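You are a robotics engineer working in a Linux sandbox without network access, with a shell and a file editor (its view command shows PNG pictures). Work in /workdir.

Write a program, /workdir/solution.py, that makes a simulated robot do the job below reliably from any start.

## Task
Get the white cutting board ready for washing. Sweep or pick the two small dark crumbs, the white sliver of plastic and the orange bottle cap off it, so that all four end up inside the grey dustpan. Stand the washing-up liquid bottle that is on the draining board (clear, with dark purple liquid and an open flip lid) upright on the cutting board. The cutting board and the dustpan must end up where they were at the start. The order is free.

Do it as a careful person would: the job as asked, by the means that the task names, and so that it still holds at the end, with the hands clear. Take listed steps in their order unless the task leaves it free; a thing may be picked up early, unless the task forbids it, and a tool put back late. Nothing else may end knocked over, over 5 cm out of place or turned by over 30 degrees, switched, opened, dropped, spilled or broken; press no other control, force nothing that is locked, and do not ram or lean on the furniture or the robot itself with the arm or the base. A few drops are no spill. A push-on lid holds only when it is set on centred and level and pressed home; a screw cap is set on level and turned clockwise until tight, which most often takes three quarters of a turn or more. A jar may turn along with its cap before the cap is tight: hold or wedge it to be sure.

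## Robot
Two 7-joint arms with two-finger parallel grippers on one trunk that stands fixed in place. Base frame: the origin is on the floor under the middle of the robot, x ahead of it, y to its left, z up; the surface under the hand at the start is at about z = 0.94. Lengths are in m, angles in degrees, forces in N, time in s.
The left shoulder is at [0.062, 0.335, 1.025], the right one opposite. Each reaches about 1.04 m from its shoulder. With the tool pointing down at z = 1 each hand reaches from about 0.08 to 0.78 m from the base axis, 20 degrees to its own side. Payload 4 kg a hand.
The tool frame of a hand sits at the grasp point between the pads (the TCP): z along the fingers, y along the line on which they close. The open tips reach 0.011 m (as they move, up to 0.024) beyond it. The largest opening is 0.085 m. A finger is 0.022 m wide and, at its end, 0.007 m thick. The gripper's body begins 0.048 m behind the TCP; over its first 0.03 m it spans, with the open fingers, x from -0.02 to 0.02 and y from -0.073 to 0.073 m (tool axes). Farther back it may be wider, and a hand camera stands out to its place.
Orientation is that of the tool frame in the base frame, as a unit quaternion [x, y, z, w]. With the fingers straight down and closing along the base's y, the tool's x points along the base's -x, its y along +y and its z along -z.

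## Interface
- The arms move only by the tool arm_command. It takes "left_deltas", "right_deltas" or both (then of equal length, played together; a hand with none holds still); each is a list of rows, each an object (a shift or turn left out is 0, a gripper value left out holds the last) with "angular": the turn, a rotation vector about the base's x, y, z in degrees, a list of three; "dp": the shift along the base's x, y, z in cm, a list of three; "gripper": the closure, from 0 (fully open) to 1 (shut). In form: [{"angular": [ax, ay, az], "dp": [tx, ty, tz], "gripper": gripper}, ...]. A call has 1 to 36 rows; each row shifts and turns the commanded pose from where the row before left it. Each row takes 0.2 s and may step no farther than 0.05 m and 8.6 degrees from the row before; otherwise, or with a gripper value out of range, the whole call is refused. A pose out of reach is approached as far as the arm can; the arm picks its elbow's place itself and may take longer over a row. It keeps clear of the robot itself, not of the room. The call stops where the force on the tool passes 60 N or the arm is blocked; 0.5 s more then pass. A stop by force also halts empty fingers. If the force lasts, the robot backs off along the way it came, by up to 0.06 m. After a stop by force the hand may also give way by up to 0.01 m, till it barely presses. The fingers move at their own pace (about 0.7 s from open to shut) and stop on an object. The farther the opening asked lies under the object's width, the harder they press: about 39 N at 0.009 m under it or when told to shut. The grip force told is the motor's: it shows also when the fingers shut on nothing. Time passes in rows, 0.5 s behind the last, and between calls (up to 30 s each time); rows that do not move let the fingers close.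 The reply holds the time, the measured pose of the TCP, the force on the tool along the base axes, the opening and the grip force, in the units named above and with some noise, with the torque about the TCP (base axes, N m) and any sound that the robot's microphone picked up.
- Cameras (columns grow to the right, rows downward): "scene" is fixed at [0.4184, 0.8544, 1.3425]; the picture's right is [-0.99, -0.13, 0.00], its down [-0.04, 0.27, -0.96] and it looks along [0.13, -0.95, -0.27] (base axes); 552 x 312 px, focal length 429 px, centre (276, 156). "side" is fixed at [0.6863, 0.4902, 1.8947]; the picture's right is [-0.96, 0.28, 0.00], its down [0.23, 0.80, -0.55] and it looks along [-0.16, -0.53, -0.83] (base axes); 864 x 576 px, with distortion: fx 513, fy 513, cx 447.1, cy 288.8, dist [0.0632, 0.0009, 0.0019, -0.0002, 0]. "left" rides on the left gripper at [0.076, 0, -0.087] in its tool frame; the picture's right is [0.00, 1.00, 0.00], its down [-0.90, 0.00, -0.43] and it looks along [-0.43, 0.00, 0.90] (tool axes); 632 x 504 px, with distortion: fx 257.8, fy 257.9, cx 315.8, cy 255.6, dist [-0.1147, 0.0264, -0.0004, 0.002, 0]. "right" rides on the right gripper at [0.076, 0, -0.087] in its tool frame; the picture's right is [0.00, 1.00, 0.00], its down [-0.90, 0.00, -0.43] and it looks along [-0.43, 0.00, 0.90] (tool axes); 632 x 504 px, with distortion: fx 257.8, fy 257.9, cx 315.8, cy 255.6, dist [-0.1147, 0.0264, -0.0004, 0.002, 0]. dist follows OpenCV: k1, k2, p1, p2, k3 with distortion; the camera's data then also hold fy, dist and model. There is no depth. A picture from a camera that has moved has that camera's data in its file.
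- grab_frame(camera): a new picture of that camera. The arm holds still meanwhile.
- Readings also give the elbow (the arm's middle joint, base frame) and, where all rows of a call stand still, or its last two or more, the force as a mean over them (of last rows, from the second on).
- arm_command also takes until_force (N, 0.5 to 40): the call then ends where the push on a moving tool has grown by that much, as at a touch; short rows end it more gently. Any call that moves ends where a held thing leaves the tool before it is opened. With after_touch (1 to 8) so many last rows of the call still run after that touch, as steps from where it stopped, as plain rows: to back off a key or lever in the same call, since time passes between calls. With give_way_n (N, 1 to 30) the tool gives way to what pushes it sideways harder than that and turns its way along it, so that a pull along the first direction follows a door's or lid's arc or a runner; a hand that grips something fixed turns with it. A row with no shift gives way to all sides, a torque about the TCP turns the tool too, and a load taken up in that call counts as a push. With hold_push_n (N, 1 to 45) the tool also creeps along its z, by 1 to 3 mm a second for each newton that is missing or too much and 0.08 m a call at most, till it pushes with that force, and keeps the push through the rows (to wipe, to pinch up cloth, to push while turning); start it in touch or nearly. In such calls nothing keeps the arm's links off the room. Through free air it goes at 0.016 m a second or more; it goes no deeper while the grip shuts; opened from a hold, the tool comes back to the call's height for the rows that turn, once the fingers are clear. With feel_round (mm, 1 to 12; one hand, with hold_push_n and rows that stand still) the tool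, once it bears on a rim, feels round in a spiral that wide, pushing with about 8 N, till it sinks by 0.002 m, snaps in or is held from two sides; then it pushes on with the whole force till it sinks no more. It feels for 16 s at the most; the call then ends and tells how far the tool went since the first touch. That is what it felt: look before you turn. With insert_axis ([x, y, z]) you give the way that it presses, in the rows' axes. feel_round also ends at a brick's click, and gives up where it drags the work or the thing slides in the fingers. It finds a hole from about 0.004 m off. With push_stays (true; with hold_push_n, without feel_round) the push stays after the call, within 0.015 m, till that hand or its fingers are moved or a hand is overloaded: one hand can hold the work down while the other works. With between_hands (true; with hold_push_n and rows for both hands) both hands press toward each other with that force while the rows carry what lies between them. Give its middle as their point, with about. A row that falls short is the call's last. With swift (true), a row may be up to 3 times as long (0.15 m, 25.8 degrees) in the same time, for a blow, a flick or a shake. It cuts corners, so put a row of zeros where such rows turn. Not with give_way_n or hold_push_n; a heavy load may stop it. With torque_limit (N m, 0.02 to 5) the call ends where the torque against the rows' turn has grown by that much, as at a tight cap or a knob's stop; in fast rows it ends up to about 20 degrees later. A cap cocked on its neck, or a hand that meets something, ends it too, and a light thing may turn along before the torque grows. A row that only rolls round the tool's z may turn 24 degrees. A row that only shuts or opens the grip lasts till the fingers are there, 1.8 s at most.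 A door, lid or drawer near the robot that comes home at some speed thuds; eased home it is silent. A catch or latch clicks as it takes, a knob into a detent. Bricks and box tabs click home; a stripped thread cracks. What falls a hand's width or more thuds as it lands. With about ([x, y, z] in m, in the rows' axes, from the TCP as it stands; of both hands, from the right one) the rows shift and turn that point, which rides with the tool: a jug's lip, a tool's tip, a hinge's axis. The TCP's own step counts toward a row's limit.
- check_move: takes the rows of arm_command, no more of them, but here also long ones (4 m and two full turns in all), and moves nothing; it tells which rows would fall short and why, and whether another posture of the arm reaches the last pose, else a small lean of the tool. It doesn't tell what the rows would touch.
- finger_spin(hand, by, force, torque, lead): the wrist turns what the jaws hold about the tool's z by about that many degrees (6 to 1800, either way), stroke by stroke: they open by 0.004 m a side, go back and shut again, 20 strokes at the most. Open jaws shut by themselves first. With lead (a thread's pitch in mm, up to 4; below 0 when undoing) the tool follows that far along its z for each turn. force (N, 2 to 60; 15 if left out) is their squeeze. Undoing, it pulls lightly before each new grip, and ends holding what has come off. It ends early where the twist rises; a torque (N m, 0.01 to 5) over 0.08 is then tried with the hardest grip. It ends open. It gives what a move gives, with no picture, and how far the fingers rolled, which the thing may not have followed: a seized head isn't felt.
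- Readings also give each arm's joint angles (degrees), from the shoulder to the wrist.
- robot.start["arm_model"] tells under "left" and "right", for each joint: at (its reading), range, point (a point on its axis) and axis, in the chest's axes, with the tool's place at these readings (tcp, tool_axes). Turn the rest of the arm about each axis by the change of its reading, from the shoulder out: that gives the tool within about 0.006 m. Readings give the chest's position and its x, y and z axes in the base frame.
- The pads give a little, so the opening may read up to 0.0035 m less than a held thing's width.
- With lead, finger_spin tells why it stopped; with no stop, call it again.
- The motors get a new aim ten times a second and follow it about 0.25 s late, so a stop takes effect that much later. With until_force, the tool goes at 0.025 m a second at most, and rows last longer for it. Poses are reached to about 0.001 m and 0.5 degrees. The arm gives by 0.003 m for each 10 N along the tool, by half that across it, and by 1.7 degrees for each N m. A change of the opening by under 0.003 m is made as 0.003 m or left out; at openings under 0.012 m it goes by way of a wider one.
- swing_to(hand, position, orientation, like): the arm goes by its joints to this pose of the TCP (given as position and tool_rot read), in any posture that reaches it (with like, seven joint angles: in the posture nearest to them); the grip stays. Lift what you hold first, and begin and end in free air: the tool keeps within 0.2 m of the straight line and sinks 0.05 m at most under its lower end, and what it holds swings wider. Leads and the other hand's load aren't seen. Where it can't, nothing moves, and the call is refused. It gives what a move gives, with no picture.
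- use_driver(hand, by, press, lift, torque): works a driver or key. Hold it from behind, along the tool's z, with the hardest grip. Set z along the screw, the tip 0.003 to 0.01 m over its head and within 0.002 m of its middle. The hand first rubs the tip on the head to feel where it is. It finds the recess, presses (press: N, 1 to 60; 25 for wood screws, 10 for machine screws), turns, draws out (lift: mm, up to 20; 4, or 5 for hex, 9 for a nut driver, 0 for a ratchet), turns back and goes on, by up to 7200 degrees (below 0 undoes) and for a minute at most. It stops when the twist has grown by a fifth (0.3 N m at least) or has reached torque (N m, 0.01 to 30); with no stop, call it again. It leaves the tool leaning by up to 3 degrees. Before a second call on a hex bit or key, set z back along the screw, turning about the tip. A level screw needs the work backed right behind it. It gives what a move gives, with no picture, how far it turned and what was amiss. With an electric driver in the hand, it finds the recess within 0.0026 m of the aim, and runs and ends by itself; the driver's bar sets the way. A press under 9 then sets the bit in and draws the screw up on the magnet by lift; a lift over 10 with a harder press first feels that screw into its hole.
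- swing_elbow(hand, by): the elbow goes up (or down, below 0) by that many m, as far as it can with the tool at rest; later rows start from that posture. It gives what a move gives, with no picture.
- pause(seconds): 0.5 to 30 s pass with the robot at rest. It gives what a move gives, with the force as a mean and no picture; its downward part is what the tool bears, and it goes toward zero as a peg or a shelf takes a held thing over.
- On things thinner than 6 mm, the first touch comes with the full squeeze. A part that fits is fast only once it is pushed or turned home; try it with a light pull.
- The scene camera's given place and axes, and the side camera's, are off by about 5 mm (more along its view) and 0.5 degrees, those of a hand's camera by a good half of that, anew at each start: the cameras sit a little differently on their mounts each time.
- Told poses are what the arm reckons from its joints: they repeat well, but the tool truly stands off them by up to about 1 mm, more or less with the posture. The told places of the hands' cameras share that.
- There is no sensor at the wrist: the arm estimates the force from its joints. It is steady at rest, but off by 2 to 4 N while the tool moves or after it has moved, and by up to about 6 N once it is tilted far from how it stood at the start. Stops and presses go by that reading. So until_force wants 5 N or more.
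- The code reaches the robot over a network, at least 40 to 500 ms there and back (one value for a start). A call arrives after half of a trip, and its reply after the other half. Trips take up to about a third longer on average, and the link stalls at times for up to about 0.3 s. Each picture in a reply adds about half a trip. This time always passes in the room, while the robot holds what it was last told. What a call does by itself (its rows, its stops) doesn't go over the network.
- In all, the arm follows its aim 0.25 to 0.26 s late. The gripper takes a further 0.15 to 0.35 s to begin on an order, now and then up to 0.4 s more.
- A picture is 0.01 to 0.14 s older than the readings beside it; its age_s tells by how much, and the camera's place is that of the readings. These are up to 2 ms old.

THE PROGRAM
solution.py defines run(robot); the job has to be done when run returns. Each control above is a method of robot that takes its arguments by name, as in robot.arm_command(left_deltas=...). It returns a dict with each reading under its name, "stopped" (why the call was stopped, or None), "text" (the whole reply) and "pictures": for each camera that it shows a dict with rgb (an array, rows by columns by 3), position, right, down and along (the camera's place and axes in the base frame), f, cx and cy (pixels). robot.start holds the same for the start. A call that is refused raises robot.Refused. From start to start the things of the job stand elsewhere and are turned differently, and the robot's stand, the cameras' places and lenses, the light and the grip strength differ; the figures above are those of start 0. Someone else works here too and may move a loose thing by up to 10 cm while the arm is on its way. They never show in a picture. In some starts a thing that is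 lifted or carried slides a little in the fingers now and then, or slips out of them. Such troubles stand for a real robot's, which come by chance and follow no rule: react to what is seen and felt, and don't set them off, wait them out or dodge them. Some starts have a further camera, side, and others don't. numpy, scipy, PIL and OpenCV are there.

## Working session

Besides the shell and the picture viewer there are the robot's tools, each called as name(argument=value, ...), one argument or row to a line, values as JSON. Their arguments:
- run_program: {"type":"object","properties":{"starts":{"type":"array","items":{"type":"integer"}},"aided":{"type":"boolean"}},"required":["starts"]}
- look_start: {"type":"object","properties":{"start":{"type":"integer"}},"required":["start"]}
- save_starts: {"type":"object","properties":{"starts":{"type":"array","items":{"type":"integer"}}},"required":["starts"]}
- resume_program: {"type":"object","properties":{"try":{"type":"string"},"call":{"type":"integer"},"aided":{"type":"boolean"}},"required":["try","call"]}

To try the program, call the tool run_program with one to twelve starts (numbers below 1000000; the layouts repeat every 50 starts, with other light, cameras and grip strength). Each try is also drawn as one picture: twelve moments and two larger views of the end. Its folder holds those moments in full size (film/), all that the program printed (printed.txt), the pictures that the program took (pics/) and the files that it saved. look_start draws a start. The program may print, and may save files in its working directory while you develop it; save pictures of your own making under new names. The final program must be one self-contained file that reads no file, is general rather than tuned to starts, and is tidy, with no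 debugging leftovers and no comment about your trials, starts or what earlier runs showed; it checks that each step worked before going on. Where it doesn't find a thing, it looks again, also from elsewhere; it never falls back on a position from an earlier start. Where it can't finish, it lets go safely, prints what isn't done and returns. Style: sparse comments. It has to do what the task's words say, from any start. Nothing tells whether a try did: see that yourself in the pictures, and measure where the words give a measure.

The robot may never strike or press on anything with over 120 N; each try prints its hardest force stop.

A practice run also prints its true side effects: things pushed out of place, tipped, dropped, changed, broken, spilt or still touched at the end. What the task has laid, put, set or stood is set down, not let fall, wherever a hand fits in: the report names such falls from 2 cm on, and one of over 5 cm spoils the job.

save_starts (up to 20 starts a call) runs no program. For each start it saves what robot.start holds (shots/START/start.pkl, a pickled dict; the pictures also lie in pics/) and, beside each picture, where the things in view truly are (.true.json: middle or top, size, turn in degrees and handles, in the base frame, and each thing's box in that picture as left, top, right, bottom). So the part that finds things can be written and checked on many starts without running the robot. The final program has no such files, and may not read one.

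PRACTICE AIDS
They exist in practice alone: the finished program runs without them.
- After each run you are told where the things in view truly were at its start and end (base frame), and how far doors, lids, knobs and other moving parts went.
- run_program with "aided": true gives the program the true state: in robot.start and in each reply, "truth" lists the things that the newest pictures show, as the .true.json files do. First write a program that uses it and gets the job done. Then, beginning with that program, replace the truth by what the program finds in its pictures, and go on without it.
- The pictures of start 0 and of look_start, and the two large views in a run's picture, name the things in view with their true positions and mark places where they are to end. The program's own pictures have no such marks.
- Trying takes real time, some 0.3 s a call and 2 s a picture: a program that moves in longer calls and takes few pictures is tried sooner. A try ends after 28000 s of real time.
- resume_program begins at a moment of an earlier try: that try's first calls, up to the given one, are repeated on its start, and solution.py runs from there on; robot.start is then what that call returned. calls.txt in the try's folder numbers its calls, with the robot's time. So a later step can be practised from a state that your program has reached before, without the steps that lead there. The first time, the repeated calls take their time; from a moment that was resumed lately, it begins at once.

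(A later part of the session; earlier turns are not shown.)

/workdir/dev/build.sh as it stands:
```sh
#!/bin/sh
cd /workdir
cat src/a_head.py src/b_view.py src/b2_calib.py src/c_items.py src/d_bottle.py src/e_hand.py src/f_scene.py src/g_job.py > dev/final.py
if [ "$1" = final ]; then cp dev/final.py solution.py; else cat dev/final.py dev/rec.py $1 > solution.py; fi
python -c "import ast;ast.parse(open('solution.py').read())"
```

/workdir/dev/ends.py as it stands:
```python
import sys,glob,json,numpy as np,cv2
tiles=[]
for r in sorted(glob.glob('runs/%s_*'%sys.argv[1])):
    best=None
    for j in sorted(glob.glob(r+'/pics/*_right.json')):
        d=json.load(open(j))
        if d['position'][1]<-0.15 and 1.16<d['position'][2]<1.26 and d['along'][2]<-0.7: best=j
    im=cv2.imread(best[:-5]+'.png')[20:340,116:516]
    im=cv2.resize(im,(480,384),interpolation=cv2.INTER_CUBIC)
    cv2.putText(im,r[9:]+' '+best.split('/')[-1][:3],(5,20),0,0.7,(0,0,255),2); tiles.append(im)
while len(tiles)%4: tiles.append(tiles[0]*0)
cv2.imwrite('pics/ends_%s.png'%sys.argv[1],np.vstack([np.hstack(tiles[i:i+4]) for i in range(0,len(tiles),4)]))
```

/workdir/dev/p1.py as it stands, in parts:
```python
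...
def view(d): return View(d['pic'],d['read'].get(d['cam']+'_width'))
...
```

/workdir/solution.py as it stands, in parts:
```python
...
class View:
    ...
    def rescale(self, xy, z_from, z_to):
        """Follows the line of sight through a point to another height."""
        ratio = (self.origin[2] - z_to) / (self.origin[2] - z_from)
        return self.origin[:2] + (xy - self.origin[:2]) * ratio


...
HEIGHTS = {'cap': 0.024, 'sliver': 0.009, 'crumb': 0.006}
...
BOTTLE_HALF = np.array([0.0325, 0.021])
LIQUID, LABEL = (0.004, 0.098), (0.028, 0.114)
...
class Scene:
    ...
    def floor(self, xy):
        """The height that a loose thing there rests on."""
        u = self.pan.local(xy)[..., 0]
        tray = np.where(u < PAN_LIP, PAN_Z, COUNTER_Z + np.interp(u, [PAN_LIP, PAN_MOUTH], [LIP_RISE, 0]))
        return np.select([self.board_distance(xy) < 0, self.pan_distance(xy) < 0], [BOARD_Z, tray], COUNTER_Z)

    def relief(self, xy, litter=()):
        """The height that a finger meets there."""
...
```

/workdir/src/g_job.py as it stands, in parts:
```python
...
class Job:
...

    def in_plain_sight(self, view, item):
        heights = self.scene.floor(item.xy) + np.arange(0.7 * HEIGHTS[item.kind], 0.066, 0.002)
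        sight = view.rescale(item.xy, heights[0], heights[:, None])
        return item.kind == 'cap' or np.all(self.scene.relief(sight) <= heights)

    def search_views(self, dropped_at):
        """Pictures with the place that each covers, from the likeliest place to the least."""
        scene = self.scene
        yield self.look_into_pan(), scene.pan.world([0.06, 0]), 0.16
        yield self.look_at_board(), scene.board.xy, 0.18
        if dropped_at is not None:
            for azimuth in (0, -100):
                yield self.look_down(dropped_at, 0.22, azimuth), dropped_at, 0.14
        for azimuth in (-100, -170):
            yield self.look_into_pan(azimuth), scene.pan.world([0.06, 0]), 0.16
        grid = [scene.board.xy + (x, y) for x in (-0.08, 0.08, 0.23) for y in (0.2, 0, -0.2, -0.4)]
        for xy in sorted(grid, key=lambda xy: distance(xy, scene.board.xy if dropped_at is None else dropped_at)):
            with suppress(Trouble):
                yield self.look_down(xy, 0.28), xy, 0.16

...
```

```bash
cd /workdir && python - <<'E'
p='src/g_job.py'; s=open(p).read()
old=s[s.index("    def in_plain_sight"):s.index("    def search_views")]
new='''    def in_plain_sight(self, view, item):
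        scene = self.scene
        heights = scene.floor(item.xy) + np.arange(0.7 * HEIGHTS[item.kind], LABEL[1], 0.002)
        sight = view.rescale(item.xy, heights[0], heights[:, None])
        behind_bottle = scene.bottle and np.linalg.norm(sight - scene.bottle.xy, axis=1).min() < BOTTLE_HALF[0]
        return item.kind == 'cap' or (np.all(scene.relief(sight) <= heights) and not behind_bottle)

'''
s=s.replace(old,new); open(p,'w').write(s)
E
dev/build.sh final; awk 'length>120' solution.py; sed -n '/def stow/,/def side_pose/p' solution.py; sed -n '/def prepare/,$p' solution.py
```

```text
    def stow(self, item, height):
        """Carries the held item low into the pan and sets it down."""
        hand, scene = self.right, self.scene
        footprint = patch(max(HALF_SIZES[item.kind]) + 0.014)
        clearance = max(HEIGHTS[item.kind] + 0.005, 0.016)  # enough for a thing that slides down to the finger tips
        for _ in range(3):
            spot = self.free_spot(item.kind)
            way = route(hand.tip[:2], spot, scene.litter_penalty)
            heights = scene.relief(way[:, None] + footprint, self.others(item)).max(1) + clearance
            heights = ndimage.uniform_filter1d(ndimage.maximum_filter1d(heights, 9), 5)
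            tips = [at(hand.tip, max(heights[0], hand.tip[2])), *np.c_[way, heights]]
            if not hand.travel(tips, np.clip(hand.azimuth, *hand.azimuths(spot)), step=0.02):
                return
            if self.pan_is_in_place():
                break
            self.relocate_pan_while_holding()
        else:
            raise Trouble('the dustpan keeps moving')
        if not hand.travel([at(spot, PAN_Z + clearance)], hand.azimuth, step=0.015):
            return
        if hand.touch_down(clearance - height + 0.008):
            hand.shift([0, 0, 0.002])
        hand.set_opening(hand.opening + 0.014)

    def pan_is_in_place(self):
        view, pan = self.right.look(), self.scene.pan
        shown = np.mean([view.sees(at(pan.world(point[:2]), point[2])) for point in PAN_MODEL])
        found = match_outline(view, PAN_MODEL, pan.xy, 0.012, pan.yaw + np.arange(-4, 5, 2), 0.002)[0]
        return shown < 0.15 or found.score / shown > 0.25

    def relocate_pan_while_holding(self):
        hand, pan = self.right, self.scene.pan
        hand.travel([at(hand.tip, COUNTER_Z + 0.17)], hand.azimuth, step=0.025)
        found = find_outline(hand.look(), PAN_MODEL, pan.xy, 0.14, pan.yaw + np.arange(-60, 61, 4))
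        if found.score > 0.35:
            self.scene.pan = found

    def release_litter(self):
        """Sets down whatever the right hand may still hold, and lifts the hand."""
        hand = self.right
        floor = float(self.scene.floor(hand.tip[:2]))
        if hand.squeeze > 3 and hand.tip[2] > floor + 0.012:
            hand.touch_down(hand.tip[2] - floor)
        if hand.squeeze > 3 or hand.opening < 0.012:
            hand.set_opening(hand.opening + 0.014)
        if hand.tip[2] < COUNTER_Z + 0.08:
            hand.travel([at(hand.tip, COUNTER_Z + 0.085)], hand.azimuth, step=0.03)

    def clear_board(self):
        dropped_at = None
        for _ in range(50):
            item = self.next_litter(dropped_at)
            if item is None:
                return
            with suppress(Trouble, self.robot.Refused):
                if seen := self.close_in(item):
                    item = seen
                    self.fetch(item)
            self.tried.append(item)
            dropped_at = self.right.tip[:2]
            self.release_litter()

    # ------------------------------------------------------------ dustpan

    def slide_pan_home(self):
        """Pinches a side wall of the pan and slides it to where it was at the start."""
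        hand, scene, home = self.right, self.scene, self.pan_home

        def awkward(uv):
            ends = np.array([scene.pan.world(uv), home.world(uv)])
            return distance(ends[0], hand.shoulder) + 10 * max(0.13 - scene.wall_distance(ends).min(), 0)

        wall = min(((0.005, PAN_SIDE), (0.005, -PAN_SIDE)), key=awkward)
        start, goal, turn = scene.pan.world(wall), home.world(wall), wrap(home.yaw - scene.pan.yaw)
        limit = min(hand.azimuths(start)[1], hand.azimuths(goal)[1] - turn)
        self.hop(at(start, COUNTER_Z + PAN_WALL + 0.015), limit - (limit - scene.pan.yaw) % 180, 0.036)
        try:
            if not hand.touch_down(0.033):
                hand.set_opening(0)
                pivot, poses = at(start, hand.position[2]), []
                for share in np.linspace(0, 1, 13)[1:]:
                    turned = Rotation.from_euler('z', share * turn, degrees=True)
                    poses.append((pivot + at(share * (goal - start), 0) + turned.apply(hand.position - pivot),
                                  turned * hand.rotation))
                hand.go(*poses, step=0.008)
        finally:
            hand.set_opening(0.03)
            hand.travel([at(hand.tip, COUNTER_Z + 0.085)], hand.azimuth, step=0.02)

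    def restore_pan(self):
        for _ in range(3):
            if not astray(self.scene.pan, self.pan_home):
                return
            with suppress(Trouble):
                self.slide_pan_home()
            self.clear_board()

    # ------------------------------------------------------------ bottle

    def side_pose(self, hand, xy, standoff, z):
    def prepare(self):
        self.survey_left()
        self.left.go(LEFT_PARK)
        self.look_at_board()
        self.find_pan()
        self.board_home, self.pan_home = self.scene.board, self.scene.pan

    def report(self):
        for name, place, home in (('cutting board', self.scene.board, self.board_home),
                                  ('dustpan', self.scene.pan, self.pan_home)):
            if home and astray(place, home):
                print(f'Not done: the {name} is not where it was.')
        for kind in lacking(self.stowed):
            print(f'Not done: a {kind} is not seen in the dustpan.')
        if not self.bottle_stands:
            print('Not done: the bottle is not seen standing on the cutting board.')


def run(robot):
    job = Job(robot)
    for step in (job.prepare, job.clear_board, job.restore_pan, job.stand_bottle):
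        try:
            step()
        except (Trouble, robot.Refused) as trouble:
            print('Trouble:', trouble)
            if job.pan_home is None:
                break
    job.report()
```

run_program(
  starts=[430,431,433,436,437,400,401,403,407,411,425,428],
  aided=false,
)

```text
start 430: the program ran to its end; ended at 315 s after 202 calls; force stops 0; side effects: none; picture: runs/029_start430/film.png
truly, at the start (base frame, m): crumb middle [0.482, 0.04, 0.954], turned -90.0 degrees; dustpan middle [0.587, -0.382, 0.972], turned -13.0 degrees; crumb middle [0.461, -0.02, 0.954], turned -90.0 degrees; plastic scrap middle [0.469, -0.1, 0.955], turned -90.0 degrees; plant feed bottle cap middle [0.56, 0.01, 0.963], turned -90.0 degrees; washing-up liquid bottle middle [0.64, 0.224, 1.041], turned -150.0 degrees; plastic board middle [0.5, -0.02, 0.945], turned -90.0 degrees; washing-up liquid bottle flip lid middle [0.626, 0.249, 1.146], turned to 176.0 degrees (shut 0.0, open 185.0); washing-up liquid bottle cap middle [0.64, 0.224, 1.143], turned -150.0 degrees
truly, at the end (base frame, m): crumb middle [0.625, -0.391, 0.947], turned -88.0 degrees; dustpan middle [0.587, -0.382, 0.972], turned -13.0 degrees; crumb middle [0.658, -0.383, 0.946], turned -172.0 degrees; plastic scrap middle [0.603, -0.44, 0.948], turned -89.0 degrees; plant feed bottle cap middle [0.626, -0.339, 0.956], turned -91.0 degrees; washing-up liquid bottle middle [0.501, -0.003, 1.052], turned 179.0 degrees; plastic board middle [0.501, -0.02, 0.945], turned -90.0 degrees; washing-up liquid bottle flip lid middle [0.501, 0.026, 1.157], turned to 176.1 degrees (shut 0.0, open 185.0); washing-up liquid bottle cap middle [0.501, -0.003, 1.154], turned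 179.0 degrees; sponge middle [0.71, -0.02, 0.956]; kitchen light switch middle [0.885, -0.009, 1.281], turned to 5.0 degrees (shut -5.0, open 5.0); tap lever middle [0.749, 0.464, 1.25], turned to -0.0 degrees (shut 0.0, open 26.0)
truly, parts that move: washing-up liquid bottle flip lid turns from 0 (shut) to 185 (open) degrees: 176 at the start, 176 to 176.1 on the way, 176.1 at the end; kitchen light switch turns from -5 (shut) to 5 (open) degrees: 5 at the start, 5 to 5 on the way, 5 at the end; tap lever turns from 0 (shut) to 26 (open) degrees: -0 at the start, -0 to -0 on the way, -0 at the end; tap spout turns from -75 (shut) to 75 (open) degrees: -27.8 at the start, -27.8 to -27.8 on the way, -27.8 at the end; tap temperature swivel turns from -45 (shut) to 45 (open) degrees: 0 at the start, 0 to 0 on the way, 0 at the end

start 431: the program ran to its end; ended at 212 s after 144 calls; force stops 0; side effects: none; picture: runs/029_start431/film.png
truly, at the start (base frame, m): crumb middle [0.532, 0.04, 0.954], turned -90.0 degrees; dustpan middle [0.666, -0.412, 0.972], turned -160.0 degrees; plastic scrap middle [0.519, -0.1, 0.955], turned -90.0 degrees; plant feed bottle cap middle [0.61, 0.01, 0.963], turned -90.0 degrees; washing-up liquid bottle middle [0.899, 0.22, 1.041], turned 22.0 degrees; plastic board middle [0.55, -0.02, 0.945], turned -90.0 degrees
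truly, at the end (base frame, m): crumb middle [0.623, -0.429, 0.947], turned -90.0 degrees; dustpan middle [0.666, -0.412, 0.972], turned -160.0 degrees; plastic scrap middle [0.624, -0.375, 0.948], turned -90.0 degrees; plant feed bottle cap middle [0.659, -0.472, 0.956], turned -97.0 degrees; washing-up liquid bottle middle [0.553, -0.005, 1.052], turned -24.0 degrees; plastic board middle [0.55, -0.02, 0.945], turned -90.0 degrees; washing-up liquid bottle cap middle [0.553, -0.005, 1.154], turned -24.0 degrees; washing-up liquid bottle flip lid middle [0.541, -0.031, 1.157], turned to 176.2 degrees (shut 0.0, open 185.0); sponge middle [0.76, -0.02, 0.956]; kitchen light switch middle [0.935, -0.009, 1.281], turned to 5.0 degrees (shut -5.0, open 5.0)
truly, parts that move: kitchen light switch turns from -5 (shut) to 5 (open) degrees: 5 at the start, 5 to 5 on the way, 5 at the end; washing-up liquid bottle flip lid turns from 0 (shut) to 185 (open) degrees: 176 at the start, 176 to 176.2 on the way, 176.2 at the end; tap lever turns from 0 (shut) to 26 (open) degrees: -0 at the start, -0 to -0 on the way, -0 at the end; tap temperature swivel turns from -45 (shut) to 45 (open) degrees: 0 at the start, 0 to 0 on the way, 0 at the end; tap spout turns from -75 (shut) to 75 (open) degrees: -27.8 at the start, -27.8 to -27.8 on the way, -27.8 at the end

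start 433: the program ran to its end; ended at 207 s after 142 calls; force stops 0; side effects: none; picture: runs/029_start433/film.png
truly, at the start (base frame, m): crumb middle [0.432, 0.04, 0.954], turned -90.0 degrees; dustpan middle [0.613, -0.427, 0.972], turned 7.0 degrees; crumb middle [0.411, -0.02, 0.954], turned -90.0 degrees; plastic scrap middle [0.419, -0.1, 0.955], turned -90.0 degrees; plant feed bottle cap middle [0.51, 0.01, 0.963], turned -90.0 degrees; washing-up liquid bottle middle [0.702, 0.275, 1.041], turned 162.0 degrees; plastic board middle [0.45, -0.02, 0.945], turned -90.0 degrees; washing-up liquid bottle cap middle [0.702, 0.275, 1.143], turned 162.0 degrees; washing-up liquid bottle flip lid middle [0.711, 0.302, 1.146], turned to 176.0 degrees (shut 0.0, open 185.0); sponge middle [0.66, -0.02, 0.956]
truly, at the end (base frame, m): crumb middle [0.663, -0.421, 0.947], turned -89.0 degrees; dustpan middle [0.613, -0.427, 0.972], turned 7.0 degrees; plastic scrap middle [0.65, -0.477, 0.948], turned -89.0 degrees; plant feed bottle cap middle [0.637, -0.374, 0.956], turned -91.0 degrees; washing-up liquid bottle middle [0.457, -0.007, 1.052], turned 113.0 degrees; plastic board middle [0.451, -0.02, 0.945], turned -90.0 degrees; washing-up liquid bottle flip lid middle [0.483, 0.005, 1.157], turned to 176.2 degrees (shut 0.0, open 185.0); washing-up liquid bottle cap middle [0.457, -0.007, 1.154], turned 113.0 degrees; sponge middle [0.66, -0.02, 0.956]; kitchen light switch middle [0.835, -0.009, 1.281], turned to 5.0 degrees (shut -5.0, open 5.0); tap lever middle [0.699, 0.464, 1.25], turned to -0.0 degrees (shut 0.0, open 26.0)
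truly, parts that move: washing-up liquid bottle flip lid turns from 0 (shut) to 185 (open) degrees: 176 at the start, 176 to 176.2 on the way, 176.2 at the end; tap lever turns from 0 (shut) to 26 (open) degrees: -0 at the start, -0 to -0 on the way, -0 at the end; tap spout turns from -75 (shut) to 75 (open) degrees: -27.8 at the start, -27.8 to -27.8 on the way, -27.8 at the end; tap temperature swivel turns from -45 (shut) to 45 (open) degrees: 0 at the start, 0 to 0 on the way, 0 at the end; kitchen light switch turns from -5 (shut) to 5 (open) degrees: 5 at the start, 5 to 5 on the way, 5 at the end

start 436: the program ran to its end; ended at 237 s after 135 calls; force stops 0; side effects: none; picture: runs/029_start436/film.png
truly, at the start (base frame, m): crumb middle [0.482, 0.09, 0.954], turned -90.0 degrees; dustpan middle [0.702, -0.344, 0.972], turned -165.0 degrees; crumb middle [0.461, 0.03, 0.954], turned -90.0 degrees; plastic scrap middle [0.469, -0.05, 0.955], turned -90.0 degrees; plant feed bottle cap middle [0.56, 0.06, 0.963], turned -90.0 degrees; washing-up liquid bottle middle [0.38, 0.241, 1.041], turned -146.0 degrees; plastic board middle [0.5, 0.03, 0.945], turned -90.0 degrees; washing-up liquid bottle cap middle [0.38, 0.241, 1.143], turned -146.0 degrees; washing-up liquid bottle flip lid middle [0.364, 0.265, 1.146], turned to 176.0 degrees (shut 0.0, open 185.0); sponge middle [0.71, 0.03, 0.956]
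truly, at the end (base frame, m): crumb middle [0.656, -0.358, 0.947], turned -90.0 degrees; dustpan middle [0.702, -0.344, 0.972], turned -165.0 degrees; plastic scrap middle [0.666, -0.303, 0.948], turned -90.0 degrees; plant feed bottle cap middle [0.689, -0.4, 0.956], turned -91.0 degrees; washing-up liquid bottle middle [0.503, 0.051, 1.052], turned -157.0 degrees; plastic board middle [0.5, 0.03, 0.945], turned -90.0 degrees; washing-up liquid bottle cap middle [0.503, 0.051, 1.154], turned -157.0 degrees; washing-up liquid bottle flip lid middle [0.492, 0.077, 1.157], turned to 176.2 degrees (shut 0.0, open 185.0); sponge middle [0.71, 0.03, 0.956]; kitchen light switch middle [0.885, 0.041, 1.281], turned to 5.0 degrees (shut -5.0, open 5.0)
truly, parts that move: washing-up liquid bottle flip lid turns from 0 (shut) to 185 (open) degrees: 176 at the start, 176 to 176.2 on the way, 176.2 at the end; kitchen light switch turns from -5 (shut) to 5 (open) degrees: 5 at the start, 5 to 5 on the way, 5 at the end

start 437: the program ran to its end; ended at 206 s after 142 calls; force stops 0; side effects: none; picture: runs/029_start437/film.png
truly, at the start (base frame, m): crumb middle [0.482, 0.14, 0.954], turned -90.0 degrees; dustpan middle [0.629, -0.296, 0.972], turned 11.0 degrees; crumb middle [0.461, 0.08, 0.954], turned -90.0 degrees; plastic scrap middle [0.469, 0.0, 0.955], turned -90.0 degrees; plant feed bottle cap middle [0.56, 0.11, 0.963], turned -90.0 degrees; washing-up liquid bottle middle [0.807, 0.245, 1.041], turned 134.0 degrees; plastic board middle [0.5, 0.08, 0.945], turned -90.0 degrees
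truly, at the end (base frame, m): crumb middle [0.681, -0.287, 0.947], turned -89.0 degrees; dustpan middle [0.629, -0.296, 0.972], turned 11.0 degrees; crumb middle [0.642, -0.295, 0.946], turned -93.0 degrees; plastic scrap middle [0.669, -0.345, 0.948], turned -89.0 degrees; plant feed bottle cap middle [0.649, -0.242, 0.956], turned -93.0 degrees; washing-up liquid bottle middle [0.504, 0.097, 1.052], turned 91.0 degrees; plastic board middle [0.5, 0.08, 0.945], turned -90.0 degrees; washing-up liquid bottle cap middle [0.504, 0.097, 1.154], turned 91.0 degrees; washing-up liquid bottle flip lid middle [0.532, 0.097, 1.157], turned to 176.2 degrees (shut 0.0, open 185.0); sponge middle [0.71, 0.08, 0.956]; kitchen light switch middle [0.885, 0.091, 1.281], turned to 5.0 degrees (shut -5.0, open 5.0)
truly, parts that move: washing-up liquid bottle flip lid turns from 0 (shut) to 185 (open) degrees: 176 at the start, 176 to 176.2 on the way, 176.2 at the end; kitchen light switch turns from -5 (shut) to 5 (open) degrees: 5 at the start, 5 to 5 on the way, 5 at the end; tap lever turns from 0 (shut) to 26 (open) degrees: -0 at the start, -0 to -0 on the way, -0 at the end; tap temperature swivel turns from -45 (shut) to 45 (open) degrees: 0 at the start, 0 to 0 on the way, 0 at the end; tap spout turns from -75 (shut) to 75 (open) degrees: -27.8 at the start, -27.8 to -27.8 on the way, -27.8 at the end

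start 400: the program ran to its end; ended at 222 s after 144 calls; force stops 0; side effects: none; picture: runs/029_start400/film.png
truly, at the start (base frame, m): crumb middle [0.432, 0.09, 0.954], turned -90.0 degrees; dustpan middle [0.544, -0.342, 0.972], turned -38.0 degrees; crumb middle [0.411, 0.03, 0.954], turned -90.0 degrees; plastic scrap middle [0.419, -0.05, 0.955], turned -90.0 degrees; plant feed bottle cap middle [0.51, 0.06, 0.963], turned -90.0 degrees; washing-up liquid bottle middle [0.76, 0.306, 1.041], turned -161.0 degrees; plastic board middle [0.45, 0.03, 0.945], turned -90.0 degrees; sponge middle [0.66, 0.03, 0.956]; washing-up liquid bottle cap middle [0.76, 0.306, 1.143], turned -161.0 degrees; washing-up liquid bottle flip lid middle [0.751, 0.333, 1.146], turned to 176.0 degrees (shut 0.0, open 185.0)
truly, at the end (base frame, m): crumb middle [0.585, -0.373, 0.947], turned -89.0 degrees; dustpan middle [0.544, -0.342, 0.972], turned -38.0 degrees; crumb middle [0.552, -0.35, 0.946], turned -97.0 degrees; plastic scrap middle [0.537, -0.403, 0.948], turned -91.0 degrees; plant feed bottle cap middle [0.596, -0.321, 0.956], turned -91.0 degrees; washing-up liquid bottle middle [0.454, 0.047, 1.052], turned 124.0 degrees; plastic board middle [0.452, 0.03, 0.945], turned -90.0 degrees; washing-up liquid bottle flip lid middle [0.478, 0.063, 1.157], turned to 176.2 degrees (shut 0.0, open 185.0); washing-up liquid bottle cap middle [0.454, 0.047, 1.154], turned 124.0 degrees; sponge middle [0.66, 0.03, 0.956]; kitchen light switch middle [0.835, 0.041, 1.281], turned to 5.0 degrees (shut -5.0, open 5.0); tap lever middle [0.699, 0.514, 1.25], turned to -0.0 degrees (shut 0.0, open 26.0)
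truly, parts that move: washing-up liquid bottle flip lid turns from 0 (shut) to 185 (open) degrees: 176 at the start, 176 to 176.2 on the way, 176.2 at the end; tap lever turns from 0 (shut) to 26 (open) degrees: -0 at the start, -0 to -0 on the way, -0 at the end; tap spout turns from -75 (shut) to 75 (open) degrees: -27.8 at the start, -27.8 to -27.8 on the way, -27.8 at the end; kitchen light switch turns from -5 (shut) to 5 (open) degrees: 5 at the start, 5 to 5 on the way, 5 at the end; tap temperature swivel turns from -45 (shut) to 45 (open) degrees: 0 at the start, 0 to 0 on the way, 0 at the end

start 401: the program ran to its end; ended at 203 s after 135 calls; force stops 0; side effects: none; picture: runs/029_start401/film.png
truly, at the start (base frame, m): crumb middle [0.533, 0.14, 0.954], turned -90.0 degrees; dustpan middle [0.552, -0.321, 0.972], turned 3.0 degrees; crumb middle [0.511, 0.08, 0.954], turned -90.0 degrees; plastic scrap middle [0.52, 0.0, 0.955], turned -90.0 degrees; plant feed bottle cap middle [0.61, 0.11, 0.963], turned -90.0 degrees; washing-up liquid bottle middle [0.716, 0.248, 1.041], turned 64.0 degrees; plastic board middle [0.55, 0.08, 0.945], turned -90.0 degrees; washing-up liquid bottle cap middle [0.716, 0.248, 1.143], turned 64.0 degrees; washing-up liquid bottle flip lid middle [0.742, 0.235, 1.146], turned to 176.0 degrees (shut 0.0, open 185.0)
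truly, at the end (base frame, m): crumb middle [0.592, -0.319, 0.947], turned -89.0 degrees; dustpan middle [0.552, -0.321, 0.972], turned 3.0 degrees; crumb middle [0.621, -0.298, 0.947], turned -83.0 degrees; plastic scrap middle [0.584, -0.373, 0.948], turned -89.0 degrees; plant feed bottle cap middle [0.576, -0.268, 0.956], turned -98.0 degrees; washing-up liquid bottle middle [0.551, 0.096, 1.052], turned 33.0 degrees; plastic board middle [0.55, 0.08, 0.945], turned -90.0 degrees; washing-up liquid bottle cap middle [0.551, 0.096, 1.154], turned 33.0 degrees; washing-up liquid bottle flip lid middle [0.567, 0.072, 1.157], turned to 176.1 degrees (shut 0.0, open 185.0); sponge middle [0.76, 0.08, 0.956]
truly, parts that move: washing-up liquid bottle flip lid turns from 0 (shut) to 185 (open) degrees: 176 at the start, 176 to 176.1 on the way, 176.1 at the end; kitchen light switch turns from -5 (shut) to 5 (open) degrees: 5 at the start, 5 to 5 on the way, 5 at the end; tap lever turns from 0 (shut) to 26 (open) degrees: -0 at the start, -0 to -0 on the way, -0 at the end; tap temperature swivel turns from -45 (shut) to 45 (open) degrees: 0 at the start, 0 to 0 on the way, 0 at the end; tap spout turns from -75 (shut) to 75 (open) degrees: -27.8 at the start, -27.8 to -27.8 on the way, -27.8 at the end

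start 403: the program ran to its end; ended at 212 s after 137 calls; force stops 0; side effects: none; picture: runs/029_start403/film.png
truly, at the start (base frame, m): crumb middle [0.432, 0.09, 0.954], turned -90.0 degrees; dustpan middle [0.639, -0.343, 0.972], turned -101.0 degrees; crumb middle [0.411, 0.03, 0.954], turned -90.0 degrees; plastic scrap middle [0.419, -0.05, 0.955], turned -90.0 degrees; plant feed bottle cap middle [0.51, 0.06, 0.963], turned -90.0 degrees; washing-up liquid bottle middle [0.641, 0.294, 1.041], turned -77.0 degrees; plastic board middle [0.45, 0.03, 0.945], turned -90.0 degrees; washing-up liquid bottle flip lid middle [0.613, 0.287, 1.146], turned to 176.0 degrees (shut 0.0, open 185.0); washing-up liquid bottle cap middle [0.641, 0.294, 1.143], turned -77.0 degrees; sponge middle [0.66, 0.03, 0.956]
truly, at the end (base frame, m): crumb middle [0.628, -0.391, 0.947], turned -100.0 degrees; dustpan middle [0.639, -0.343, 0.972], turned -101.0 degrees; plastic scrap middle [0.583, -0.364, 0.948], turned -90.0 degrees; plant feed bottle cap middle [0.681, -0.381, 0.956], turned -91.0 degrees; washing-up liquid bottle middle [0.449, 0.042, 1.052], turned -103.0 degrees; plastic board middle [0.451, 0.03, 0.945], turned -90.0 degrees; washing-up liquid bottle flip lid middle [0.421, 0.048, 1.157], turned to 176.2 degrees (shut 0.0, open 185.0); washing-up liquid bottle cap middle [0.449, 0.042, 1.154], turned -103.0 degrees; sponge middle [0.66, 0.03, 0.956]; kitchen light switch middle [0.835, 0.041, 1.281], turned to 5.0 degrees (shut -5.0, open 5.0); tap lever middle [0.699, 0.514, 1.25], turned to -0.0 degrees (shut 0.0, open 26.0)
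truly, parts that move: washing-up liquid bottle flip lid turns from 0 (shut) to 185 (open) degrees: 176 at the start, 176 to 176.2 on the way, 176.2 at the end; tap lever turns from 0 (shut) to 26 (open) degrees: -0 at the start, -0 to -0 on the way, -0 at the end; tap spout turns from -75 (shut) to 75 (open) degrees: -27.8 at the start, -27.8 to -27.8 on the way, -27.8 at the end; kitchen light switch turns from -5 (shut) to 5 (open) degrees: 5 at the start, 5 to 5 on the way, 5 at the end; tap temperature swivel turns from -45 (shut) to 45 (open) degrees: 0 at the start, 0 to 0 on the way, 0 at the end

start 407: the program ran to its end; ended at 205 s after 139 calls; force stops 0; side effects: none; picture: runs/029_start407/film.png
truly, at the start (base frame, m): crumb middle [0.533, 0.14, 0.954], turned -90.0 degrees; dustpan middle [0.591, -0.297, 0.972], turned 104.0 degrees; crumb middle [0.511, 0.08, 0.954], turned -90.0 degrees; plastic scrap middle [0.52, 0.0, 0.955], turned -90.0 degrees; plant feed bottle cap middle [0.61, 0.11, 0.963], turned -90.0 degrees; washing-up liquid bottle middle [0.815, 0.275, 1.041], turned -10.0 degrees; plastic board middle [0.55, 0.08, 0.945], turned -90.0 degrees
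truly, at the end (base frame, m): crumb middle [0.585, -0.26, 0.947], turned -90.0 degrees; dustpan middle [0.591, -0.297, 0.972], turned 104.0 degrees; crumb middle [0.597, -0.226, 0.947], turned -90.0 degrees; plastic scrap middle [0.637, -0.259, 0.948], turned -89.0 degrees; plant feed bottle cap middle [0.534, -0.28, 0.956], turned -99.0 degrees; washing-up liquid bottle middle [0.558, 0.092, 1.052], turned -56.0 degrees; plastic board middle [0.55, 0.08, 0.945], turned -90.0 degrees; washing-up liquid bottle cap middle [0.558, 0.092, 1.154], turned -56.0 degrees; washing-up liquid bottle flip lid middle [0.534, 0.075, 1.157], turned to 176.2 degrees (shut 0.0, open 185.0); sponge middle [0.76, 0.08, 0.956]; kitchen light switch middle [0.935, 0.091, 1.281], turned to 5.0 degrees (shut -5.0, open 5.0)
truly, parts that move: washing-up liquid bottle flip lid turns from 0 (shut) to 185 (open) degrees: 176 at the start, 176 to 176.2 on the way, 176.2 at the end; kitchen light switch turns from -5 (shut) to 5 (open) degrees: 5 at the start, 5 to 5 on the way, 5 at the end; tap lever turns from 0 (shut) to 26 (open) degrees: -0 at the start, -0 to -0 on the way, -0 at the end; tap spout turns from -75 (shut) to 75 (open) degrees: -27.8 at the start, -27.8 to -27.8 on the way, -27.8 at the end; tap temperature swivel turns from -45 (shut) to 45 (open) degrees: 0 at the start, 0 to 0 on the way, 0 at the end

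start 411: the program ran to its end; ended at 235 s after 145 calls; force stops 0; side effects: none; picture: runs/029_start411/film.png
truly, at the start (base frame, m): crumb middle [0.532, 0.04, 0.954], turned -90.0 degrees; dustpan middle [0.716, -0.371, 0.972], turned 165.0 degrees; crumb middle [0.511, -0.02, 0.954], turned -90.0 degrees; plastic scrap middle [0.519, -0.1, 0.955], turned -90.0 degrees; plant feed bottle cap middle [0.61, 0.01, 0.963], turned -90.0 degrees; washing-up liquid bottle middle [0.802, 0.171, 1.041], turned -92.0 degrees; plastic board middle [0.55, -0.02, 0.945], turned -90.0 degrees; washing-up liquid bottle flip lid middle [0.773, 0.172, 1.146], turned to 176.0 degrees (shut 0.0, open 185.0)
truly, at the end (base frame, m): crumb middle [0.625, -0.296, 0.948], turned -132.0 degrees; dustpan middle [0.716, -0.371, 0.972], turned 165.0 degrees; crumb middle [0.678, -0.359, 0.946], turned -106.0 degrees; plastic scrap middle [0.704, -0.313, 0.948], turned -91.0 degrees; plant feed bottle cap middle [0.624, -0.372, 0.956], turned -106.0 degrees; washing-up liquid bottle middle [0.55, -0.003, 1.052], turned -137.0 degrees; plastic board middle [0.55, -0.02, 0.945], turned -90.0 degrees; washing-up liquid bottle flip lid middle [0.531, 0.018, 1.157], turned to 176.6 degrees (shut 0.0, open 185.0); washing-up liquid bottle cap middle [0.55, -0.003, 1.154], turned -137.0 degrees; sponge middle [0.76, -0.02, 0.956]; kitchen light switch middle [0.935, -0.009, 1.281], turned to 5.0 degrees (shut -5.0, open 5.0)
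truly, parts that move: washing-up liquid bottle flip lid turns from 0 (shut) to 185 (open) degrees: 176 at the start, 176 to 176.6 on the way, 176.6 at the end; kitchen light switch turns from -5 (shut) to 5 (open) degrees: 5 at the start, 5 to 5 on the way, 5 at the end; tap lever turns from 0 (shut) to 26 (open) degrees: -0 at the start, -0 to -0 on the way, -0 at the end; tap temperature swivel turns from -45 (shut) to 45 (open) degrees: 0 at the start, 0 to 0 on the way, 0 at the end; tap spout turns from -75 (shut) to 75 (open) degrees: -27.8 at the start, -27.8 to -27.8 on the way, -27.8 at the end

start 425: the program ran to its end; ended at 201 s after 140 calls; force stops 0; side effects: none; picture: runs/029_start425/film.png
truly, at the start (base frame, m): crumb middle [0.482, 0.09, 0.954], turned -90.0 degrees; dustpan middle [0.529, -0.39, 0.972], turned 25.0 degrees; crumb middle [0.461, 0.03, 0.954], turned -90.0 degrees; plastic scrap middle [0.469, -0.05, 0.955], turned -90.0 degrees; plant feed bottle cap middle [0.56, 0.06, 0.963], turned -90.0 degrees; washing-up liquid bottle middle [0.693, 0.34, 1.041], turned -74.0 degrees; plastic board middle [0.5, 0.03, 0.945], turned -90.0 degrees; washing-up liquid bottle flip lid middle [0.665, 0.332, 1.146], turned to 176.0 degrees (shut 0.0, open 185.0); washing-up liquid bottle cap middle [0.693, 0.34, 1.143], turned -74.0 degrees; sponge middle [0.71, 0.03, 0.956]
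truly, at the end (base frame, m): crumb middle [0.575, -0.367, 0.947], turned -91.0 degrees; dustpan middle [0.529, -0.39, 0.972], turned 25.0 degrees; plastic scrap middle [0.578, -0.424, 0.948], turned -90.0 degrees; plant feed bottle cap middle [0.534, -0.334, 0.956], turned -91.0 degrees; washing-up liquid bottle middle [0.502, 0.049, 1.052], turned -118.0 degrees; plastic board middle [0.5, 0.03, 0.945], turned -90.0 degrees; washing-up liquid bottle flip lid middle [0.477, 0.063, 1.157], turned to 176.2 degrees (shut 0.0, open 185.0); washing-up liquid bottle cap middle [0.502, 0.049, 1.154], turned -118.0 degrees; sponge middle [0.71, 0.03, 0.956]; kitchen light switch middle [0.885, 0.041, 1.281], turned to 5.0 degrees (shut -5.0, open 5.0); tap lever middle [0.749, 0.514, 1.25], turned to -0.0 degrees (shut 0.0, open 26.0)
truly, parts that move: washing-up liquid bottle flip lid turns from 0 (shut) to 185 (open) degrees: 176 at the start, 176 to 176.2 on the way, 176.2 at the end; kitchen light switch turns from -5 (shut) to 5 (open) degrees: 5 at the start, 5 to 5 on the way, 5 at the end; tap lever turns from 0 (shut) to 26 (open) degrees: -0 at the start, -0 to -0 on the way, -0 at the end; tap temperature swivel turns from -45 (shut) to 45 (open) degrees: 0 at the start, 0 to 0 on the way, 0 at the end; tap spout turns from -75 (shut) to 75 (open) degrees: -27.8 at the start, -27.8 to -27.8 on the way, -27.8 at the end

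start 428: the program ran to its end; ended at 199 s after 145 calls; force stops 0; side effects: none; picture: runs/029_start428/film.png
truly, at the start (base frame, m): crumb middle [0.432, 0.09, 0.954], turned -90.0 degrees; dustpan middle [0.629, -0.373, 0.972], turned 109.0 degrees; crumb middle [0.411, 0.03, 0.954], turned -90.0 degrees; plastic scrap middle [0.419, -0.05, 0.955], turned -90.0 degrees; plant feed bottle cap middle [0.51, 0.06, 0.963], turned -90.0 degrees; washing-up liquid bottle middle [0.782, 0.216, 1.041], turned -44.0 degrees; plastic board middle [0.45, 0.03, 0.945], turned -90.0 degrees; sponge middle [0.66, 0.03, 0.956]; washing-up liquid bottle flip lid middle [0.762, 0.195, 1.146], turned to 176.0 degrees (shut 0.0, open 185.0); washing-up liquid bottle cap middle [0.782, 0.216, 1.143], turned -44.0 degrees
truly, at the end (base frame, m): crumb middle [0.615, -0.333, 0.947], turned -90.0 degrees; dustpan middle [0.629, -0.373, 0.972], turned 109.0 degrees; crumb middle [0.588, -0.312, 0.947], turned -89.0 degrees; plastic scrap middle [0.665, -0.33, 0.948], turned -91.0 degrees; plant feed bottle cap middle [0.571, -0.359, 0.956], turned -91.0 degrees; washing-up liquid bottle middle [0.445, 0.048, 1.052], turned -101.0 degrees; plastic board middle [0.45, 0.03, 0.945], turned -90.0 degrees; washing-up liquid bottle flip lid middle [0.417, 0.054, 1.157], turned to 176.2 degrees (shut 0.0, open 185.0); washing-up liquid bottle cap middle [0.445, 0.048, 1.154], turned -101.0 degrees; sponge middle [0.66, 0.03, 0.956]; kitchen light switch middle [0.835, 0.041, 1.281], turned to 5.0 degrees (shut -5.0, open 5.0); tap lever middle [0.699, 0.514, 1.25], turned to -0.0 degrees (shut 0.0, open 26.0)
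truly, parts that move: washing-up liquid bottle flip lid turns from 0 (shut) to 185 (open) degrees: 176 at the start, 176 to 176.2 on the way, 176.2 at the end; tap lever turns from 0 (shut) to 26 (open) degrees: -0 at the start, -0 to -0 on the way, -0 at the end; tap spout turns from -75 (shut) to 75 (open) degrees: -27.8 at the start, -27.8 to -27.8 on the way, -27.8 at the end; kitchen light switch turns from -5 (shut) to 5 (open) degrees: 5 at the start, 5 to 5 on the way, 5 at the end; tap temperature swivel turns from -45 (shut) to 45 (open) degrees: 0 at the start, 0 to 0 on the way, 0 at the end
```

```bash
cd /workdir && cmp solution.py dev/final.py && for r in runs/029_*; do echo $r $(cat $r/printed.txt); done; python dev/ends.py 029
```

```text
runs/029_start400
runs/029_start401
runs/029_start403
runs/029_start407
runs/029_start411
runs/029_start425
runs/029_start428
runs/029_start430
runs/029_start431
runs/029_start433
runs/029_start436
runs/029_start437
```

View /workdir/pics/ends_029.png

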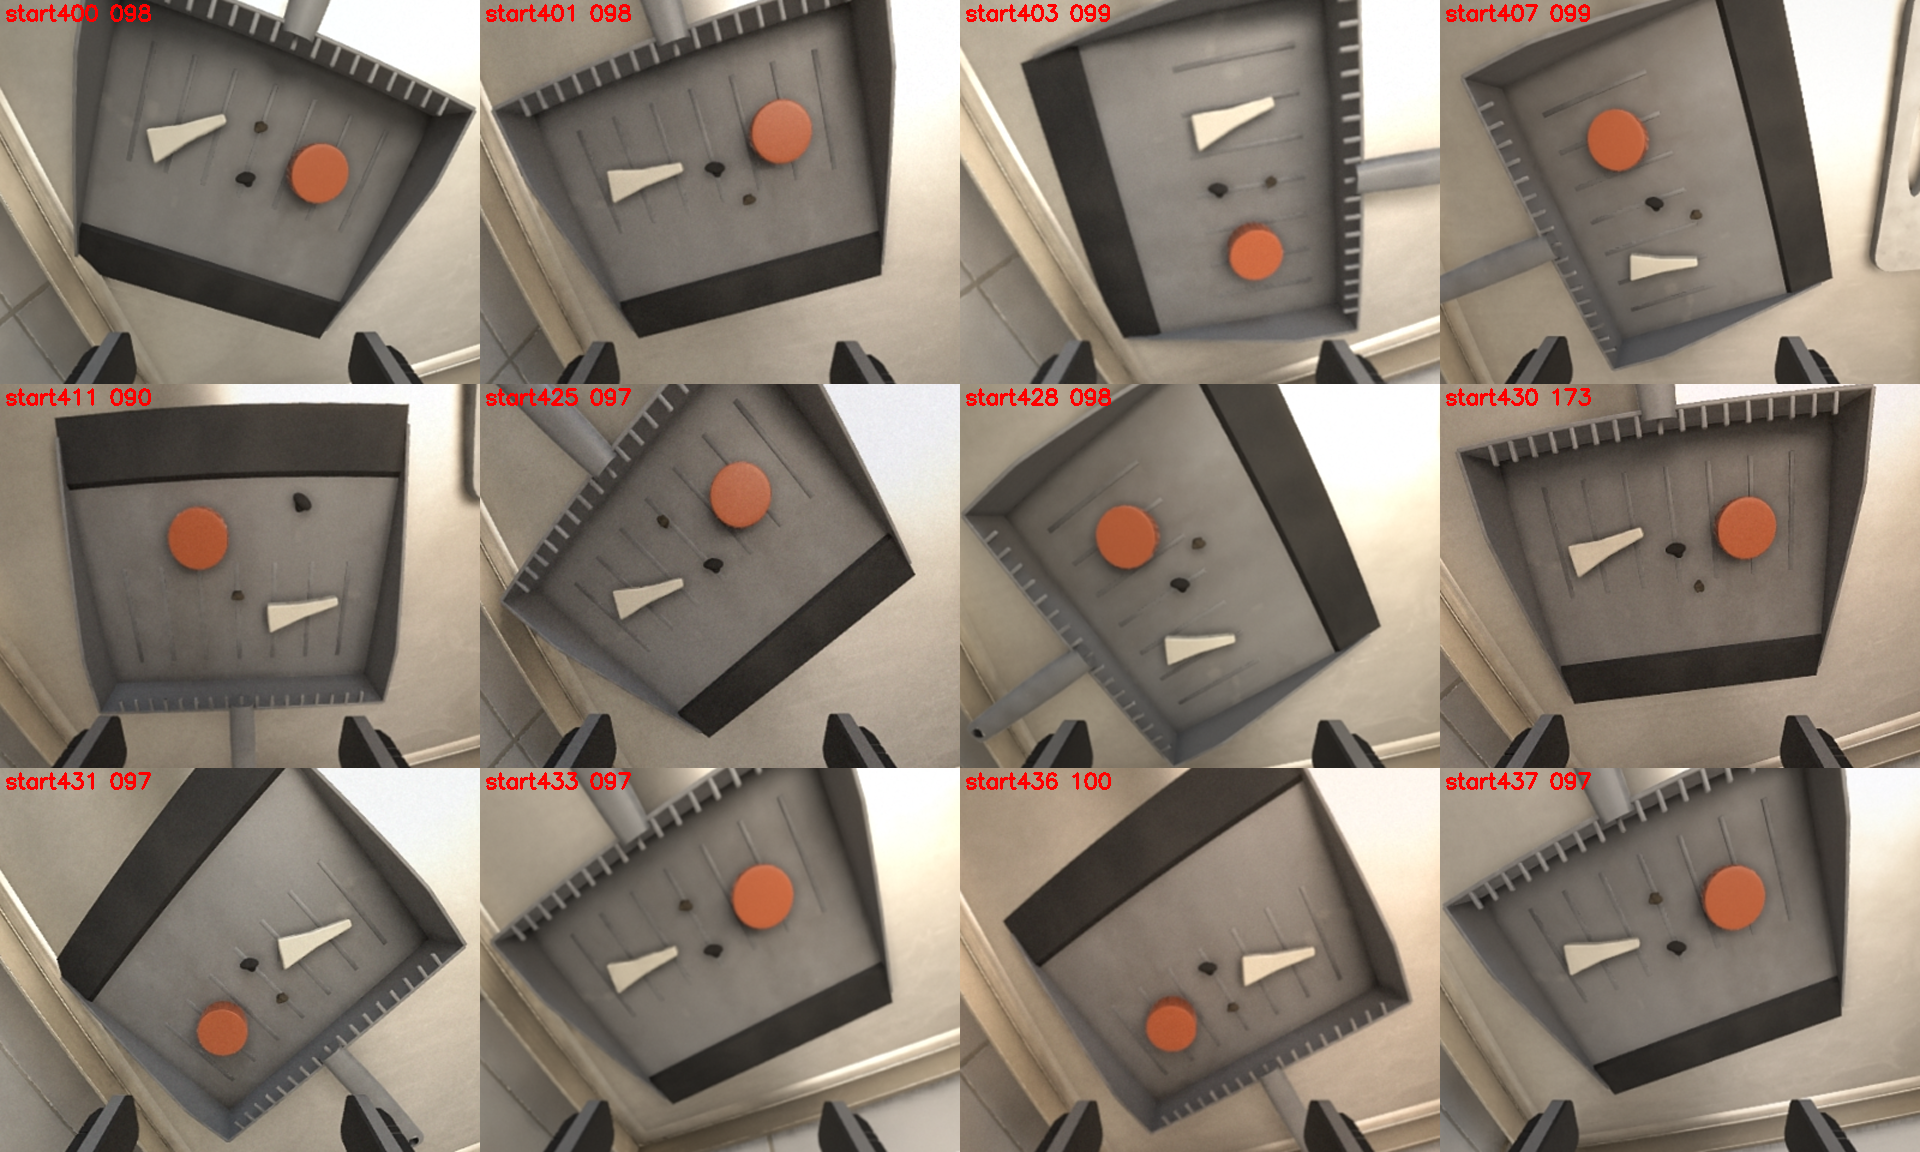

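```bash
cd /workdir && cmp solution.py dev/final.py && echo same && wc solution.py && python -c "import ast;ast.parse(open('solution.py').read())" && ls runs | tail -15
```

```text
same
 1245  6975 61121 solution.py
028_start367
028_start368
028_start383
029_start400
029_start401
029_start403
029_start407
029_start411
029_start425
029_start428
029_start430
029_start431
029_start433
029_start436
029_start437
```

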